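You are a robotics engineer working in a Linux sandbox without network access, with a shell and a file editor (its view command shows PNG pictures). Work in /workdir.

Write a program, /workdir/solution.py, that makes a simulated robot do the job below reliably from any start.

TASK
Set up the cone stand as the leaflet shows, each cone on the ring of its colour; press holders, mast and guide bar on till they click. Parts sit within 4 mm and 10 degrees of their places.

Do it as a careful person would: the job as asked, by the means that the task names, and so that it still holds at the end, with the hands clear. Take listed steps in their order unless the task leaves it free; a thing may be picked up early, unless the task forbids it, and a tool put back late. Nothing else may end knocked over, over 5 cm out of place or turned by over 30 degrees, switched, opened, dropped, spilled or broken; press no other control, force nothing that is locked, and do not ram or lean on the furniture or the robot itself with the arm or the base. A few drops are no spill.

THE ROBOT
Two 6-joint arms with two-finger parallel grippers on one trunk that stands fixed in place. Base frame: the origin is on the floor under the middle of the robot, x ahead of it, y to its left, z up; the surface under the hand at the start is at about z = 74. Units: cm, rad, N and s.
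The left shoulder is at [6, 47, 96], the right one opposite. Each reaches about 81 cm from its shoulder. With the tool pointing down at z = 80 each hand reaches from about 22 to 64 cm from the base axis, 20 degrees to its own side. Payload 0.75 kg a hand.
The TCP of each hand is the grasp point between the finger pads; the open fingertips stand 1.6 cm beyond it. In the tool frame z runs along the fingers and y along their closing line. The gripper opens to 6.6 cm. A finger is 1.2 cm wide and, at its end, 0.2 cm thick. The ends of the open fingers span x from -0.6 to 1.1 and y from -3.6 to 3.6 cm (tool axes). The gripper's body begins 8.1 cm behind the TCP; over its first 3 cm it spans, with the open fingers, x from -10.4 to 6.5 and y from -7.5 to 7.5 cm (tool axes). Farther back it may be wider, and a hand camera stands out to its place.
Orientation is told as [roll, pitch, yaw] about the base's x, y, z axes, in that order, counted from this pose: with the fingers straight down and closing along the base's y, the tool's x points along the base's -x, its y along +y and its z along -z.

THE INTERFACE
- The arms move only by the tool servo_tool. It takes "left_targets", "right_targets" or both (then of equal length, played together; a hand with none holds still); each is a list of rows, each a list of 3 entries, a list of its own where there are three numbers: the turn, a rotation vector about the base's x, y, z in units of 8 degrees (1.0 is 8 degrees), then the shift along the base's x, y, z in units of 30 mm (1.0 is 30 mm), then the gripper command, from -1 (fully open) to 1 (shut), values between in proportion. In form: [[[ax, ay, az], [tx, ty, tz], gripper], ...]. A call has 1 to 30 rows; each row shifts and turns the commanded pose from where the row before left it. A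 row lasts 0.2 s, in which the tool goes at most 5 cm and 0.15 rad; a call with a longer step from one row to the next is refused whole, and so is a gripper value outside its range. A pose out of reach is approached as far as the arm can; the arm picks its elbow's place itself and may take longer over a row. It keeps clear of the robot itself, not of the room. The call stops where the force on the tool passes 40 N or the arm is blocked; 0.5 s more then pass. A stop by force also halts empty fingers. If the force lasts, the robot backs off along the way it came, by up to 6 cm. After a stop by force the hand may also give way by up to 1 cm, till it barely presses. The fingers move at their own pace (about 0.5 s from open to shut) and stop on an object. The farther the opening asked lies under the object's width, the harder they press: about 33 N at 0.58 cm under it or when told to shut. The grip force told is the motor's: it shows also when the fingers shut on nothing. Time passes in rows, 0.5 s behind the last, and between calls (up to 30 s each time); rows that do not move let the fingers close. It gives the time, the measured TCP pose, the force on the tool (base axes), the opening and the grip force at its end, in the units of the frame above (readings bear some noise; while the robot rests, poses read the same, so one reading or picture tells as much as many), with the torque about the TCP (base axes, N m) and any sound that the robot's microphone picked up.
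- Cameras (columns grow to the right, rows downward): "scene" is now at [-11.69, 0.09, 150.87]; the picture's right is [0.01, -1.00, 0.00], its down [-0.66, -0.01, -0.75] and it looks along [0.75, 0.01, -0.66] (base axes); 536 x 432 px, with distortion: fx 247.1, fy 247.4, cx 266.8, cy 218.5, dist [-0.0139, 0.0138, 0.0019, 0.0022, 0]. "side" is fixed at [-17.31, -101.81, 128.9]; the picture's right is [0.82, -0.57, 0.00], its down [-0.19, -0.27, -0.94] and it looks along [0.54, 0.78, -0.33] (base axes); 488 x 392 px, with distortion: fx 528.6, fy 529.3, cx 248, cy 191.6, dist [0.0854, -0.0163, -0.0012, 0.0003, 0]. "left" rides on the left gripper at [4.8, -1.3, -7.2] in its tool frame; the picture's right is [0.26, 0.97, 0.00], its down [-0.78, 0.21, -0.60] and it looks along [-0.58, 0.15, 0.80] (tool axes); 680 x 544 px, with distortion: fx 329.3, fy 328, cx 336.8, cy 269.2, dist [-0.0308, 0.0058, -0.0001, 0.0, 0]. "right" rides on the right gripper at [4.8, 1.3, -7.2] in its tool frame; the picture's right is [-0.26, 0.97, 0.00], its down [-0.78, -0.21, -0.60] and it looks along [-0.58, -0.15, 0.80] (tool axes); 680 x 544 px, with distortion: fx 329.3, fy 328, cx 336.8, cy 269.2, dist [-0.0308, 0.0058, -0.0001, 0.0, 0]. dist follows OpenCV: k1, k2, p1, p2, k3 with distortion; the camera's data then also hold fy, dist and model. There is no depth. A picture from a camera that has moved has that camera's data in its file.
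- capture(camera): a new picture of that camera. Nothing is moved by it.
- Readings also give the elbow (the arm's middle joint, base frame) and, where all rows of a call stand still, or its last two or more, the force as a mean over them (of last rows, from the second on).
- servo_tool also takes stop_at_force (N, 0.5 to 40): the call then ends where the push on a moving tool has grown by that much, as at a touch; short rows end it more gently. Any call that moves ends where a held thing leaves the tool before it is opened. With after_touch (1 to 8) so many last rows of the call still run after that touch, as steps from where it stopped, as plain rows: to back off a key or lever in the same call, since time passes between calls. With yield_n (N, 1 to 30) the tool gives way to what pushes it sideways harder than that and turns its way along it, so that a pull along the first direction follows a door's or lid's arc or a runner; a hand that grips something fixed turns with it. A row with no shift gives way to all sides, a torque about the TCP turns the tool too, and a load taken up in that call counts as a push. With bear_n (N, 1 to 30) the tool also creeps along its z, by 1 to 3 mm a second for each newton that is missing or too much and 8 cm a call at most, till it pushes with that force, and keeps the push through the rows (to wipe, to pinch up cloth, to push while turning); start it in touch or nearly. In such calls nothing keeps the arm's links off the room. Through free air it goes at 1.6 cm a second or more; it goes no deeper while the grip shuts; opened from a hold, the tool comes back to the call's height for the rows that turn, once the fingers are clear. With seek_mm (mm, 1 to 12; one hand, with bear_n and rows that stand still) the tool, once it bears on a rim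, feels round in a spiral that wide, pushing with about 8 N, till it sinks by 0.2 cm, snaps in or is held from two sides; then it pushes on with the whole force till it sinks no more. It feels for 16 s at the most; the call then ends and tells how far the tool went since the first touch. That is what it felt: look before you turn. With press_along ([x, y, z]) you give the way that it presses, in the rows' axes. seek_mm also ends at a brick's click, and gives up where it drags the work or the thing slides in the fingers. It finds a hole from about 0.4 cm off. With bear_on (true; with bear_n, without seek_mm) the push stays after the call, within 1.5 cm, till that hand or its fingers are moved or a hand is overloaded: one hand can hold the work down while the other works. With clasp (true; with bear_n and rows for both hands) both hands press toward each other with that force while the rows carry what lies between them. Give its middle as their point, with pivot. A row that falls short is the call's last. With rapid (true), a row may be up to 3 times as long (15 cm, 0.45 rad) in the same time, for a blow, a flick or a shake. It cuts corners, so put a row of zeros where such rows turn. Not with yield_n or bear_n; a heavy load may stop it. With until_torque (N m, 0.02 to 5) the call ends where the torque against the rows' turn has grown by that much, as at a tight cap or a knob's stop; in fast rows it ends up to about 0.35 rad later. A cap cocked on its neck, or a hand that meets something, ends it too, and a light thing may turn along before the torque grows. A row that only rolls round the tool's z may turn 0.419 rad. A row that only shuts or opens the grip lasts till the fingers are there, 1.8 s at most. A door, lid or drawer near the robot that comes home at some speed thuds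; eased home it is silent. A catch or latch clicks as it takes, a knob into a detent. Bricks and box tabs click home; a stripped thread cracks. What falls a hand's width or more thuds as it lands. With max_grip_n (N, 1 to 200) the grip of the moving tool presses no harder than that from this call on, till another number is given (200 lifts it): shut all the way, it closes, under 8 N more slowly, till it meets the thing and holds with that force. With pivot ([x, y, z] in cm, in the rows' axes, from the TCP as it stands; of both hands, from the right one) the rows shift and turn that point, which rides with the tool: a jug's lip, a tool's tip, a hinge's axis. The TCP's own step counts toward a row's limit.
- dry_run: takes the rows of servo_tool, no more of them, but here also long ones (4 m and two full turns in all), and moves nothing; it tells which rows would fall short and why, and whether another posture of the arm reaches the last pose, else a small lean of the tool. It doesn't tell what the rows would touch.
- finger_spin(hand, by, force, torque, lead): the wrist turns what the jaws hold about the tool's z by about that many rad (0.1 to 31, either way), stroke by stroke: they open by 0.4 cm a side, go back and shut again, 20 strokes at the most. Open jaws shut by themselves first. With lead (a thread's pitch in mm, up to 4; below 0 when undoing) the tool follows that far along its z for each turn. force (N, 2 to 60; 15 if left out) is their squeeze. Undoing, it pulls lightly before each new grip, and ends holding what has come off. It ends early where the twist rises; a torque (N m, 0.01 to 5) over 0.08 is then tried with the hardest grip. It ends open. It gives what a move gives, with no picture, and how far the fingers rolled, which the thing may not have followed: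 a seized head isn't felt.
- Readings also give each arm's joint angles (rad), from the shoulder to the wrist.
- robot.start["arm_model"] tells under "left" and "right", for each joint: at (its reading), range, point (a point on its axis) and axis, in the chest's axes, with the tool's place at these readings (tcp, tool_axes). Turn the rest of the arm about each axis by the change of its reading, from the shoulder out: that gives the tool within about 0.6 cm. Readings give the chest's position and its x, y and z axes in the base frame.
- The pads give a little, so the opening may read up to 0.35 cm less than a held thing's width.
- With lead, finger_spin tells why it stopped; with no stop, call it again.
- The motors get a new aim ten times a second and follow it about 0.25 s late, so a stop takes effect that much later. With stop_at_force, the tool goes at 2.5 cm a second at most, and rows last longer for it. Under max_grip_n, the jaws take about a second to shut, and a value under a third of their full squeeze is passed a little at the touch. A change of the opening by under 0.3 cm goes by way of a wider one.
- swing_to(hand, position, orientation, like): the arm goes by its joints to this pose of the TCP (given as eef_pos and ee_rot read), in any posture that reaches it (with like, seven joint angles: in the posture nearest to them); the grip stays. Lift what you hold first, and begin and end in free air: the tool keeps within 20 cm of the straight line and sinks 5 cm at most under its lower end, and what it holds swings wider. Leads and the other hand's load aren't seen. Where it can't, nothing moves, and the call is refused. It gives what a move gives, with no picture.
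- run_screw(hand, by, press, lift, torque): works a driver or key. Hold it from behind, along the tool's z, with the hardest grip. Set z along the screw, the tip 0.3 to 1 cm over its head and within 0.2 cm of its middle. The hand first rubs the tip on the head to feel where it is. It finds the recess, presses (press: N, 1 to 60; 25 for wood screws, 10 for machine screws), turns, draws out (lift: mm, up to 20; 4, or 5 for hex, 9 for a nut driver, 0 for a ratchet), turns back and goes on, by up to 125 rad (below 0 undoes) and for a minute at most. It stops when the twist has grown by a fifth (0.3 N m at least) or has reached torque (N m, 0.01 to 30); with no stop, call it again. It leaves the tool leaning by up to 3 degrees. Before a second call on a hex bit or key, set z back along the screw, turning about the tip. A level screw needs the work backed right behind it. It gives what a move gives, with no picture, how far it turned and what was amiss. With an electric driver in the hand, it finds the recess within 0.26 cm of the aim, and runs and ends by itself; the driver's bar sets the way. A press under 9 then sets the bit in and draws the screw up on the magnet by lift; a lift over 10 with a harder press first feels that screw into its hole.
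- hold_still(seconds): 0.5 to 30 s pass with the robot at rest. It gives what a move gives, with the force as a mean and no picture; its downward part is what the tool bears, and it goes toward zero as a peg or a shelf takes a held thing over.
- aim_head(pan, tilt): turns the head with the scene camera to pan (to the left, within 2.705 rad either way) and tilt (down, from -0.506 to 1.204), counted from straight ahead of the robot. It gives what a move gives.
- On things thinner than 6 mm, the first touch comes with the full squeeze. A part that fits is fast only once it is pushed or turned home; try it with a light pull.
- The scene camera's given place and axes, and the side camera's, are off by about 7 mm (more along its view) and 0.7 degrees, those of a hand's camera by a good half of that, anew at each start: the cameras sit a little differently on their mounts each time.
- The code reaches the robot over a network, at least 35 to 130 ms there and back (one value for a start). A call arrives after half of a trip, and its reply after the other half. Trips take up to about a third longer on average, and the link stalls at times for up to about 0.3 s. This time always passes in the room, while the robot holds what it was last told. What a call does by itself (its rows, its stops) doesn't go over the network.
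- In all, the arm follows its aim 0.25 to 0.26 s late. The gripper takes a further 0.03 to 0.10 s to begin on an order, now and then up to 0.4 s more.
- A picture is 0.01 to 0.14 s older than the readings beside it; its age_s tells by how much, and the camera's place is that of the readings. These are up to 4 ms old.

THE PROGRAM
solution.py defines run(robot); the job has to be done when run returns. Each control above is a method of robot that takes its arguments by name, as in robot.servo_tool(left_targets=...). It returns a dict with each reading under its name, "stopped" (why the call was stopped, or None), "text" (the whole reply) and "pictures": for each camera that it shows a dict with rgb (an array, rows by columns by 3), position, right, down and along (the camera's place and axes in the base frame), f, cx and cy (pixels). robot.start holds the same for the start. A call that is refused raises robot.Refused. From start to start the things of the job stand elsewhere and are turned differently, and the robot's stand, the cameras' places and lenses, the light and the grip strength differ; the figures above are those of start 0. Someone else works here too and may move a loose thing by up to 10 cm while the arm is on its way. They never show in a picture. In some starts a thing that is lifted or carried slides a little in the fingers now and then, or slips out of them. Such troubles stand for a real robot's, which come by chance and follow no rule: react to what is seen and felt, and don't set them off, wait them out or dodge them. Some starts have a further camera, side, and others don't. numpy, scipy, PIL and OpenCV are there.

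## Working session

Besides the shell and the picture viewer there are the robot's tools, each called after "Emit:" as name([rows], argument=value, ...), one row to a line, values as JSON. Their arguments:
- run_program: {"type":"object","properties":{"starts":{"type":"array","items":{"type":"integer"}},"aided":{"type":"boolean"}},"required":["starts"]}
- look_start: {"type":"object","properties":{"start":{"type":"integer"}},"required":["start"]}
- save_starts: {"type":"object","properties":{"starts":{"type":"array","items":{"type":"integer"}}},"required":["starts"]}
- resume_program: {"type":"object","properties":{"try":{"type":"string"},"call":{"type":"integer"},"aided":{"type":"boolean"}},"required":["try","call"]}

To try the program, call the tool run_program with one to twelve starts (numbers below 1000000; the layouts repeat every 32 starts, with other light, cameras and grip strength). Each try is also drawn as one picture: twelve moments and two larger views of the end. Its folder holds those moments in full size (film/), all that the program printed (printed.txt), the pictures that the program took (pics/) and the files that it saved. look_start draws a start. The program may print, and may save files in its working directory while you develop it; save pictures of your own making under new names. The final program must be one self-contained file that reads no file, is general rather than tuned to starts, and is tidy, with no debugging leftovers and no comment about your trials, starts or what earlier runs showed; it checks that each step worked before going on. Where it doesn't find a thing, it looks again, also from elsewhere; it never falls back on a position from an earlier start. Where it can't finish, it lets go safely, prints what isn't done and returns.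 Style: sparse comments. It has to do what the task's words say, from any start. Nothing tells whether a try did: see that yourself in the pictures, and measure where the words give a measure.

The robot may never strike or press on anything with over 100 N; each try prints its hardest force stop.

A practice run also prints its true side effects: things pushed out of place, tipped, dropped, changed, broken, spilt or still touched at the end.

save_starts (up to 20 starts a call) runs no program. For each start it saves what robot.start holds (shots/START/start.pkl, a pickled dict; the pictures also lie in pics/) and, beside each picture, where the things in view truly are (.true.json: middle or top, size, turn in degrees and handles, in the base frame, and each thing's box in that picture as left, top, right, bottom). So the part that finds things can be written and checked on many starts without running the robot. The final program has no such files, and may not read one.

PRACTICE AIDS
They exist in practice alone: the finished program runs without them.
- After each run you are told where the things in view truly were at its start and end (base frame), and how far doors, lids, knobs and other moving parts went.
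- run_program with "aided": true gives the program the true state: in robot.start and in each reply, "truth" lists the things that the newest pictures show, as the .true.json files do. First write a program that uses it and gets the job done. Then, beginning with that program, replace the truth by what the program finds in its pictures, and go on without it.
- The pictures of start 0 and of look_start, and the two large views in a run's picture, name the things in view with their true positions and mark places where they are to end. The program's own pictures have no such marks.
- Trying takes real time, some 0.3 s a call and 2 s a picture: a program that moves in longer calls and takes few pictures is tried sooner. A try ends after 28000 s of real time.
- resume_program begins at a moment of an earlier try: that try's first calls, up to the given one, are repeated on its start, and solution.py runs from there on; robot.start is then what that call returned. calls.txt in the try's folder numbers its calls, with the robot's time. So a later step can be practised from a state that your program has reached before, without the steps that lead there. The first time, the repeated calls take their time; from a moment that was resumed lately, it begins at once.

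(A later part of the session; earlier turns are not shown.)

Emit:
run_program(starts=[1,3,5,6,9,11,14,17,20,28], aided=true)

```text
start 1: the program ran to its end; ended at 24 s after 9 calls; force stops 0; side effects: none; picture: runs/014_start1/film.png
truly, at the start (base frame, cm): overlock cone middle [62.1, -34.6, 76.4], turned 31.0 degrees; overlock cone middle [46.6, 24.7, 79.3], turned 136.0 degrees; overlock cone middle [31.9, -34.9, 80.6], turned -96.0 degrees; overlock cone middle [37.7, 25.0, 79.3], turned -10.0 degrees; cone holder middle [40.7, 11.3, 77.4], turned 179.0 degrees; cone holder middle [28.1, 9.6, 77.4], turned -52.0 degrees; cone holder middle [35.4, -44.7, 76.1], turned -34.0 degrees; cone holder middle [46.7, -43.5, 76.1], turned -85.0 degrees; stand mast middle [32.5, -9.4, 76.6], turned -115.0 degrees; guide bar middle [26.7, -9.5, 76.3], turned -90.0 degrees; cone stand board middle [37.5, -9.5, 75.3], turned -90.0 degrees; stand base middle [43.0, -9.5, 78.3], turned -90.0 degrees; cone stand leaflet middle [65.8, -2.5, 87.3], turned -91.0 degrees
truly, at the end (base frame, cm): overlock cone middle [62.1, -34.6, 76.4], turned 31.0 degrees; overlock cone middle [46.6, 24.7, 79.3], turned 136.0 degrees; overlock cone middle [31.9, -34.9, 80.6], turned -96.0 degrees; overlock cone middle [37.7, 25.0, 79.3], turned -10.0 degrees; cone holder middle [40.7, 11.3, 77.4], turned 179.0 degrees; cone holder middle [28.1, 9.6, 77.4], turned -52.0 degrees; cone holder middle [35.4, -44.7, 76.1], turned -34.0 degrees; cone holder middle [46.7, -43.5, 76.1], turned -85.0 degrees; stand mast middle [32.5, -9.4, 76.6], turned -115.0 degrees; guide bar middle [26.7, -9.5, 76.3], turned -90.0 degrees; stand base middle [43.0, -9.5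, 78.3], turned -90.0 degrees; cone stand board middle [37.5, -9.5, 75.3], turned -90.0 degrees
  look 1 left  base True [ 0.38  0.85 -0.07] [ 0.78  1.19 -1.43]  0.1s
left [ 56.58  22.43  57.21   1.17 100.89  12.2 ] [ 31.52   8.99 106.82]
  look 2 right  base True [-0.02  0.51  0.13] [ 0.81 -0.32 -0.21]  0.1s
right [40.31 -5.64 94.27  0.13 92.3  -4.78] [ 30.82 -25.35 107.32]
real {'servo_tool': 18.340016841888428, 'aim_head': 1.5400056838989258, 'capture': 3.9385480880737305} 25.34262228012085 cpu 1.845352924

start 3: the program ran to its end; ended at 25 s after 9 calls; force stops 0; side effects: none; picture: runs/014_start3/film.png
truly, at the start (base frame, cm): overlock cone middle [44.8, -35.4, 76.4], turned 17.0 degrees; overlock cone middle [51.0, 26.1, 80.6], turned 155.0 degrees; overlock cone middle [62.5, -30.3, 76.3], turned 48.0 degrees; overlock cone middle [30.1, 41.4, 79.3], turned -37.0 degrees; cone holder middle [52.9, 34.6, 77.4], turned -74.0 degrees; cone holder middle [42.5, 34.1, 77.4], turned 142.0 degrees; cone holder middle [44.7, -17.8, 77.4], turned 106.0 degrees; cone holder middle [28.3, -20.3, 77.4], turned -172.0 degrees; stand mast middle [37.5, 5.6, 76.6], turned -119.0 degrees; guide bar middle [29.5, 13.3, 76.1], turned -88.0 degrees; cone stand board middle [42.5, 5.5, 75.3], turned -90.0 degrees; stand base middle [48.0, 5.5, 78.3], turned -90.0 degrees; cone stand leaflet middle [74.2, 2.8, 87.3], turned -88.0 degrees
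truly, at the end (base frame, cm): overlock cone middle [44.8, -35.4, 76.4], turned 17.0 degrees; overlock cone middle [51.0, 26.1, 80.6], turned 155.0 degrees; overlock cone middle [62.5, -30.3, 76.3], turned 48.0 degrees; overlock cone middle [30.1, 41.4, 79.3], turned -37.0 degrees; cone holder middle [52.9, 34.6, 77.4], turned -74.0 degrees; cone holder middle [42.5, 34.1, 77.4], turned 142.0 degrees; cone holder middle [44.7, -17.8, 77.4], turned 106.0 degrees; cone holder middle [28.3, -20.3, 77.4], turned -172.0 degrees; stand mast middle [37.5, 5.6, 76.6], turned -119.0 degrees; guide bar middle [29.5, 13.3, 76.1], turned -88.0 degrees; stand base middle [48.0, 5.5, 78.3], turned -90.0 degrees; cone stand board middle [42.5, 5.5, 75.3], turned -90.0 degrees
  look 1 left  base True [ 0.09 -1.07  0.09] [-1.98 -0.32  0.36]  0.1s
left [40.79  7.63 79.97  1.   93.23 -4.39] [ 35.8   19.82 106.33]
  look 2 right  base True [-0.04 -0.45 -0.05] [ 0.17  0.86 -0.24]  0.1s
right [49.16 20.08 63.62  1.03 97.13  4.65] [ 35.37 -12.85 105.41]
real {'servo_tool': 16.638455390930176, 'aim_head': 1.4321284294128418, 'capture': 4.931119203567505} 24.991945028305054 cpu 1.790927553

start 5: the program ran to its end; ended at 24 s after 9 calls; force stops 0; side effects: none; picture: runs/014_start5/film.png
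truly, at the start (base frame, cm): overlock cone middle [56.9, -27.1, 80.6], turned -91.0 degrees; overlock cone middle [45.5, 25.7, 80.6], turned 81.0 degrees; overlock cone middle [41.6, -29.8, 80.6], turned -161.0 degrees; overlock cone middle [66.3, 28.3, 76.4], turned -104.0 degrees; cone holder middle [27.7, 20.9, 77.4], turned 149.0 degrees; cone holder middle [48.8, 36.5, 76.1], turned -11.0 degrees; cone holder middle [38.5, -19.0, 77.4], turned -90.0 degrees; cone holder middle [27.7, -25.6, 77.4], turned 28.0 degrees; stand mast middle [37.5, 0.6, 76.6], turned -123.0 degrees; guide bar middle [32.1, -4.1, 76.4], turned -96.0 degrees; cone stand board middle [42.5, 0.5, 75.3], turned -90.0 degrees; stand base middle [48.0, 0.5, 78.3], turned -90.0 degrees; cone stand leaflet middle [72.1, 0.6, 87.3], turned -82.0 degrees
truly, at the end (base frame, cm): overlock cone middle [56.9, -27.1, 80.6], turned -91.0 degrees; overlock cone middle [45.5, 25.7, 80.6], turned 81.0 degrees; overlock cone middle [41.6, -29.8, 80.6], turned -161.0 degrees; overlock cone middle [66.3, 28.3, 76.4], turned -104.0 degrees; cone holder middle [27.7, 20.9, 77.4], turned 149.0 degrees; cone holder middle [48.8, 36.5, 76.1], turned -11.0 degrees; cone holder middle [38.5, -19.0, 77.4], turned -90.0 degrees; cone holder middle [27.7, -25.6, 77.4], turned 28.0 degrees; stand mast middle [37.5, 0.6, 76.6], turned -123.0 degrees; guide bar middle [32.1, -4.1, 76.4], turned -96.0 degrees; stand base middle [48.0, 0.5, 78.3], turned -90.0 degrees; cone stand board middle [42.5, 0.5, 75.3], turned -90.0 degrees
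  look 1 left  base True [ 0.91 -0.15 -0.08] [ 0.07 -0.77  5.2 ]  0.1s
left [44.15 15.52 70.23  1.32 95.23 -0.19] [ 37.67  16.31 105.49]
  look 2 right  base True [ 1.28 -0.09  0.05] [-1.47 -2.08 -0.48]  0.1s
right [43.5  15.29 68.45  0.79 97.11 -1.49] [ 38.4  -17.19 106.73]
real {'servo_tool': 17.33187699317932, 'aim_head': 1.5682475566864014, 'capture': 4.452572584152222} 25.473602533340454 cpu 1.823974001

start 6: the program ran to its end; ended at 23 s after 9 calls; force stops 0; side effects: none; picture: runs/014_start6/film.png
truly, at the start (base frame, cm): overlock cone middle [59.7, -26.9, 80.6], turned -83.0 degrees; overlock cone middle [50.1, 31.2, 80.6], turned -89.0 degrees; overlock cone middle [46.2, -33.3, 79.3], turned 101.0 degrees; overlock cone middle [57.7, 39.3, 76.4], turned -173.0 degrees; cone holder middle [36.7, 32.1, 77.0], turned 83.0 degrees; cone holder middle [42.0, -0.1, 77.4], turned -81.0 degrees; cone holder middle [54.7, -35.3, 76.1], turned -16.0 degrees; cone holder middle [37.0, -33.3, 76.1], turned 138.0 degrees; stand mast middle [47.5, 0.6, 76.6], turned -119.0 degrees; guide bar middle [46.2, -19.2, 76.1], turned 0.0 degrees; cone stand board middle [52.5, 0.5, 75.3], turned -90.0 degrees; stand base middle [58.0, 0.5, 78.3], turned -90.0 degrees
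truly, at the end (base frame, cm): overlock cone middle [59.7, -26.9, 80.6], turned -83.0 degrees; overlock cone middle [50.1, 31.2, 80.6], turned -89.0 degrees; overlock cone middle [46.2, -33.3, 79.3], turned 101.0 degrees; overlock cone middle [57.7, 39.3, 76.4], turned -173.0 degrees; cone holder middle [36.7, 32.1, 77.0], turned 83.0 degrees; cone holder middle [42.0, -0.1, 77.4], turned -81.0 degrees; cone holder middle [54.7, -35.3, 76.1], turned -16.0 degrees; cone holder middle [37.0, -33.3, 76.1], turned 138.0 degrees; stand mast middle [47.5, 0.6, 76.6], turned -119.0 degrees; guide bar middle [46.2, -19.2, 76.1], turned 0.0 degrees; cone stand board middle [52.5, 0.5, 75.3], turned -90.0 degrees; stand base middle [58.0, 0.5, 78.3], turned -90.0 degrees
  look 1 left  base True [ 0.14 -0.41  0.69] [-2.77 -0.39  2.35]  0.1s
left [30.81  9.74 80.06 11.59 80.09 15.13] [ 42.27  20.44 106.11]
  look 2 right  base True [0.71 0.21 0.17] [ 0.25 -0.85  3.26]  0.1s
right [32.37 13.93 75.8  10.73 79.89 17.08] [ 44.09 -18.74 104.71]
real {'servo_tool': 15.266865968704224, 'aim_head': 1.3774347305297852, 'capture': 3.4703595638275146} 22.20185899734497 cpu 1.929028544

start 9: the program ran to its end; ended at 23 s after 9 calls; force stops 0; side effects: none; picture: runs/014_start9/film.png
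truly, at the start (base frame, cm): overlock cone middle [54.8, -37.0, 80.6], turned -47.0 degrees; overlock cone middle [49.0, 29.6, 76.3], turned -13.0 degrees; overlock cone middle [37.4, -28.0, 80.6], turned 102.0 degrees; overlock cone middle [60.0, 30.8, 76.4], turned 176.0 degrees; cone holder middle [44.4, 10.7, 77.4], turned 1.0 degrees; cone holder middle [34.5, 9.7, 77.4], turned 38.0 degrees; cone holder middle [39.7, -44.4, 76.1], turned -156.0 degrees; cone holder middle [48.2, -44.9, 76.1], turned 95.0 degrees; stand mast middle [42.5, -9.4, 76.6], turned -116.0 degrees; guide bar middle [34.8, -8.4, 76.1], turned -90.0 degrees; cone stand board middle [47.5, -9.5, 75.3], turned -90.0 degrees; stand base middle [53.0, -9.5, 78.3], turned -90.0 degrees; cone stand leaflet middle [77.3, -0.7, 87.3], turned -89.0 degrees
truly, at the end (base frame, cm): overlock cone middle [54.8, -37.0, 80.6], turned -47.0 degrees; overlock cone middle [49.0, 29.6, 76.3], turned -13.0 degrees; overlock cone middle [37.4, -28.0, 80.6], turned 102.0 degrees; overlock cone middle [60.0, 30.8, 76.4], turned 176.0 degrees; cone holder middle [44.4, 10.7, 77.4], turned 1.0 degrees; cone holder middle [34.5, 9.7, 77.4], turned 38.0 degrees; cone holder middle [39.7, -44.4, 76.1], turned -156.0 degrees; cone holder middle [48.2, -44.9, 76.1], turned 95.0 degrees; stand mast middle [42.5, -9.4, 76.6], turned -116.0 degrees; guide bar middle [34.8, -8.4, 76.1], turned -90.0 degrees; stand base middle [53.0, -9.5, 78.3], turned -90.0 degrees; cone stand board middle [47.5, -9.5, 75.3], turned -90.0 degrees
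  look 1 left  base True [ 0.6  -0.57  0.24] [-1.04  0.25 -1.42]  0.1s
left [39.98 20.04 66.9  12.76 84.02 10.11] [ 41.27  11.63 104.76]
  look 2 right  base True [ 0.29 -0.11  0.18] [1.04 0.75 1.92]  0.1s
right [30.89 11.58 74.04  0.35 95.36  1.  ] [ 41.77 -25.72 106.71]
real {'servo_tool': 16.177433013916016, 'aim_head': 1.602205514907837, 'capture': 3.907421827316284} 24.059526205062866 cpu 2.128036748

start 11: the program ran to its end; ended at 24 s after 9 calls; force stops 0; side effects: none; picture: runs/014_start11/film.png
truly, at the start (base frame, cm): overlock cone middle [62.4, -44.4, 76.4], turned 176.0 degrees; overlock cone middle [40.0, 16.0, 80.6], turned -107.0 degrees; overlock cone middle [53.4, -40.6, 79.3], turned -77.0 degrees; overlock cone middle [58.6, 29.9, 79.3], turned -156.0 degrees; cone holder middle [47.2, 24.4, 77.4], turned -159.0 degrees; cone holder middle [37.3, 28.0, 76.9], turned -115.0 degrees; cone holder middle [53.4, -33.3, 77.4], turned 1.0 degrees; cone holder middle [66.4, -16.7, 77.4], turned 91.0 degrees; stand mast middle [47.5, -4.4, 76.6], turned -111.0 degrees; guide bar middle [38.0, -2.5, 76.1], turned 78.0 degrees; cone stand board middle [52.5, -4.5, 75.3], turned -90.0 degrees; stand base middle [58.0, -4.5, 78.3], turned -90.0 degrees
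truly, at the end (base frame, cm): overlock cone middle [62.4, -44.4, 76.4], turned 176.0 degrees; overlock cone middle [40.0, 16.0, 80.6], turned -107.0 degrees; overlock cone middle [53.4, -40.6, 79.3], turned -77.0 degrees; overlock cone middle [58.6, 29.9, 79.3], turned -156.0 degrees; cone holder middle [47.2, 24.4, 77.4], turned -159.0 degrees; cone holder middle [37.3, 28.0, 76.9], turned -115.0 degrees; cone holder middle [53.4, -33.3, 77.4], turned 1.0 degrees; cone holder middle [66.4, -16.7, 77.4], turned 91.0 degrees; stand mast middle [47.5, -4.4, 76.6], turned -111.0 degrees; guide bar middle [38.0, -2.5, 76.1], turned 78.0 degrees; cone stand board middle [52.5, -4.5, 75.3], turned -90.0 degrees; stand base middle [58.0, -4.5, 78.3], turned -90.0 degrees
  look 1 left  base True [-0.31  1.3   0.25] [ 1.97 -2.51  1.38]  0.1s
left [ 40.78  28.77  48.24   1.36 103.93  -4.12] [ 42.14  16.25 106.47]
  look 2 right  base True [-0.48  0.86  0.02] [-0.79  0.46 -0.46]  0.1s
right [39.49 23.58 57.52  0.59 99.46  9.6 ] [ 41.57 -16.15 105.8 ]
real {'servo_tool': 18.340142011642456, 'aim_head': 1.5955431461334229, 'capture': 5.347273349761963} 27.434440851211548 cpu 1.995716087

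start 14: the program ran to its end; ended at 24 s after 9 calls; force stops 0; side effects: none; picture: runs/014_start14/film.png
truly, at the start (base frame, cm): overlock cone middle [55.9, -14.7, 80.6], turned 90.0 degrees; overlock cone middle [52.8, 39.8, 79.3], turned 28.0 degrees; overlock cone middle [40.6, -12.4, 80.6], turned -147.0 degrees; overlock cone middle [43.6, 27.1, 80.6], turned 68.0 degrees; cone holder middle [37.7, 38.4, 76.8], turned -35.0 degrees; cone holder middle [55.8, 25.1, 77.4], turned 177.0 degrees; cone holder middle [35.7, -20.6, 76.8], turned -70.0 degrees; cone holder middle [47.3, -28.0, 76.1], turned 34.0 degrees; stand mast middle [47.5, 5.6, 76.6], turned -110.0 degrees; guide bar middle [37.7, 6.5, 76.1], turned -90.0 degrees; cone stand board middle [52.5, 5.5, 75.3], turned -90.0 degrees; stand base middle [58.0, 5.5, 78.3], turned -90.0 degrees
truly, at the end (base frame, cm): overlock cone middle [55.9, -14.7, 80.6], turned 90.0 degrees; overlock cone middle [52.8, 39.8, 79.3], turned 28.0 degrees; overlock cone middle [40.6, -12.4, 80.6], turned -147.0 degrees; overlock cone middle [43.6, 27.1, 80.6], turned 68.0 degrees; cone holder middle [37.7, 38.4, 76.8], turned -35.0 degrees; cone holder middle [55.8, 25.1, 77.4], turned 177.0 degrees; cone holder middle [35.7, -20.6, 76.8], turned -70.0 degrees; cone holder middle [47.3, -28.0, 76.1], turned 34.0 degrees; stand mast middle [47.5, 5.6, 76.6], turned -110.0 degrees; guide bar middle [37.7, 6.5, 76.1], turned -90.0 degrees; cone stand board middle [52.5, 5.5, 75.3], turned -90.0 degrees; stand base middle [58.0, 5.5, 78.3], turned -90.0 degrees
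  look 1 left  base True [-1.12 -0.6   0.28] [-5.29  3.98  0.28]  0.1s
left [34.96 21.87 59.05  0.98 99.75  5.31] [ 42.46  19.69 106.67]
  look 2 right  base True [-0.2  -0.71 -0.08] [-1.15 -0.19  1.31]  0.1s
right [39.22 17.32 70.72  9.48 80.06 24.15] [ 41.49 -14.43 104.53]
real {'servo_tool': 17.40398597717285, 'aim_head': 1.5782568454742432, 'capture': 4.6566407680511475} 25.737143516540527 cpu 1.813485081

start 17: the program ran to its end; ended at 24 s after 9 calls; force stops 0; side effects: none; picture: runs/014_start17/film.png
truly, at the start (base frame, cm): overlock cone middle [57.0, -29.3, 80.6], turned -90.0 degrees; overlock cone middle [48.3, 34.5, 79.3], turned -162.0 degrees; overlock cone middle [46.1, -30.3, 80.6], turned -180.0 degrees; overlock cone middle [59.9, 28.3, 80.6], turned 64.0 degrees; cone holder middle [35.0, 24.7, 77.4], turned -2.0 degrees; cone holder middle [37.0, 36.6, 76.1], turned 172.0 degrees; cone holder middle [33.6, -15.8, 77.4], turned 85.0 degrees; cone holder middle [45.1, -23.2, 77.4], turned -77.0 degrees; stand mast middle [42.5, 0.6, 76.6], turned -125.0 degrees; guide bar middle [31.4, 4.3, 75.0], turned 85.0 degrees; cone stand board middle [47.5, 0.5, 75.3], turned -90.0 degrees; stand base middle [53.0, 0.5, 78.3], turned -90.0 degrees
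truly, at the end (base frame, cm): overlock cone middle [57.0, -29.3, 80.6], turned -90.0 degrees; overlock cone middle [48.3, 34.5, 79.3], turned -162.0 degrees; overlock cone middle [46.1, -30.3, 80.6], turned -180.0 degrees; overlock cone middle [59.9, 28.3, 80.6], turned 64.0 degrees; cone holder middle [35.0, 24.7, 77.4], turned -2.0 degrees; cone holder middle [37.0, 36.6, 76.1], turned 172.0 degrees; cone holder middle [33.6, -15.8, 77.4], turned 85.0 degrees; cone holder middle [45.1, -23.2, 77.4], turned -77.0 degrees; stand mast middle [42.5, 0.6, 76.6], turned -125.0 degrees; guide bar middle [31.4, 4.3, 75.0], turned 85.0 degrees; cone stand board middle [47.5, 0.5, 75.3], turned -90.0 degrees; stand base middle [53.0, 0.5, 78.3], turned -90.0 degrees; cone stand leaflet middle [76.0, -9.2, 87.3], turned -84.0 degrees
  look 1 left  base True [-0.57  0.04 -0.14] [ 0.85 -0.72 -1.8 ]  0.1s
left [41.88 17.9  65.34  1.36 97.52 -2.87] [ 38.17  17.05 106.13]
  look 2 right  base True [ 0.12 -0.84 -0.08] [-4.36 -0.68 -0.82]  0.1s
right [42.48 19.92 61.54  0.89 99.81 -2.51] [ 39.11 -17.19 106.58]
real {'servo_tool': 17.427828788757324, 'aim_head': 1.5608656406402588, 'capture': 4.564729928970337} 25.593785285949707 cpu 1.841754712

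start 20: the program ran to its end; ended at 24 s after 9 calls; force stops 0; side effects: none; picture: runs/014_start20/film.png
truly, at the start (base frame, cm): overlock cone middle [28.8, -13.6, 80.6], turned 110.0 degrees; overlock cone middle [42.8, 27.3, 80.6], turned -15.0 degrees; overlock cone middle [49.7, -38.6, 76.4], turned -1.0 degrees; overlock cone middle [53.0, 22.0, 80.6], turned -90.0 degrees; cone holder middle [33.3, 33.5, 76.8], turned 74.0 degrees; cone holder middle [55.3, 30.8, 77.4], turned 26.0 degrees; cone holder middle [37.4, -36.1, 76.1], turned 108.0 degrees; cone holder middle [30.7, -22.6, 77.4], turned 76.0 degrees; stand mast middle [37.5, 0.6, 76.6], turned -114.0 degrees; guide bar middle [28.9, 10.8, 76.1], turned -70.0 degrees; cone stand board middle [42.5, 0.5, 75.3], turned -90.0 degrees; stand base middle [48.0, 0.5, 78.3], turned -90.0 degrees; cone stand leaflet middle [72.5, 0.9, 87.3], turned -92.0 degrees
truly, at the end (base frame, cm): overlock cone middle [28.8, -13.6, 80.6], turned 110.0 degrees; overlock cone middle [42.8, 27.3, 80.6], turned -15.0 degrees; overlock cone middle [49.7, -38.6, 76.4], turned -1.0 degrees; overlock cone middle [53.0, 22.0, 80.6], turned -90.0 degrees; cone holder middle [33.3, 33.5, 76.8], turned 74.0 degrees; cone holder middle [55.3, 30.8, 77.4], turned 26.0 degrees; cone holder middle [37.4, -36.1, 76.1], turned 108.0 degrees; cone holder middle [30.7, -22.6, 77.4], turned 76.0 degrees; stand mast middle [37.5, 0.6, 76.6], turned -114.0 degrees; guide bar middle [28.9, 10.8, 76.1], turned -70.0 degrees; cone stand board middle [42.5, 0.5, 75.3], turned -90.0 degrees; stand base middle [48.0, 0.5, 78.3], turned -90.0 degrees
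  look 1 left  base True [0.03 0.43 0.05] [ 1.08 -1.82  1.45]  0.1s
left [45.31  8.58 77.97  1.21 94.14  0.5 ] [ 33.91  18.64 106.69]
  look 2 right  base True [-0.48  0.36  0.03] [0.37 0.85 2.17]  0.1s
right [47.48 13.63 71.45  0.42 95.65  2.81] [ 34.14 -15.22 106.4 ]
real {'servo_tool': 16.332730531692505, 'aim_head': 1.5160772800445557, 'capture': 4.75175929069519} 24.54313588142395 cpu 1.845858549

start 28: the program ran to its end; ended at 23 s after 9 calls; force stops 0; side effects: none; picture: runs/014_start28/film.png
truly, at the start (base frame, cm): overlock cone middle [70.4, -16.3, 76.4], turned 92.0 degrees; overlock cone middle [54.5, 31.4, 80.6], turned 85.0 degrees; overlock cone middle [44.5, -24.1, 79.3], turned -24.0 degrees; overlock cone middle [50.2, 45.7, 79.3], turned -71.0 degrees; cone holder middle [38.5, 33.4, 77.4], turned -104.0 degrees; cone holder middle [61.9, 40.0, 77.4], turned 12.0 degrees; cone holder middle [51.9, -11.3, 77.4], turned 100.0 degrees; cone holder middle [32.8, -7.0, 77.4], turned -5.0 degrees; stand mast middle [42.5, 10.6, 76.6], turned -120.0 degrees; guide bar middle [31.6, 12.8, 74.9], turned -90.0 degrees; cone stand board middle [47.5, 10.5, 75.3], turned -90.0 degrees; stand base middle [53.0, 10.5, 78.3], turned -90.0 degrees
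truly, at the end (base frame, cm): overlock cone middle [70.4, -16.3, 76.4], turned 92.0 degrees; overlock cone middle [54.5, 31.4, 80.6], turned 85.0 degrees; overlock cone middle [44.5, -24.1, 79.3], turned -24.0 degrees; overlock cone middle [50.2, 45.7, 79.3], turned -71.0 degrees; cone holder middle [38.5, 33.4, 77.4], turned -104.0 degrees; cone holder middle [61.9, 40.0, 77.4], turned 12.0 degrees; cone holder middle [51.9, -11.3, 77.4], turned 100.0 degrees; cone holder middle [32.8, -7.0, 77.4], turned -5.0 degrees; stand mast middle [42.5, 10.6, 76.6], turned -120.0 degrees; guide bar middle [31.6, 12.8, 74.9], turned -90.0 degrees; stand base middle [53.0, 10.5, 78.3], turned -90.0 degrees; cone stand board middle [47.5, 10.5, 75.3], turned -90.0 degrees
  look 1 left  base True [0.7  0.03 0.03] [-0.01 -0.79 -1.02]  0.1s
left [31.22 10.92 75.32  0.96 94.8   1.38] [ 41.67  25.45 106.39]
  look 2 right  base True [-0.12 -0.23  0.13] [-0.1   2.08 -1.02]  0.1s
right [41.02 19.71 67.52 12.02 83.98 10.91] [ 39.91 -12.12 104.53]
real {'servo_tool': 18.02398371696472, 'aim_head': 1.629014492034912, 'capture': 3.729424238204956} 24.752458333969116 cpu 1.709824487
```

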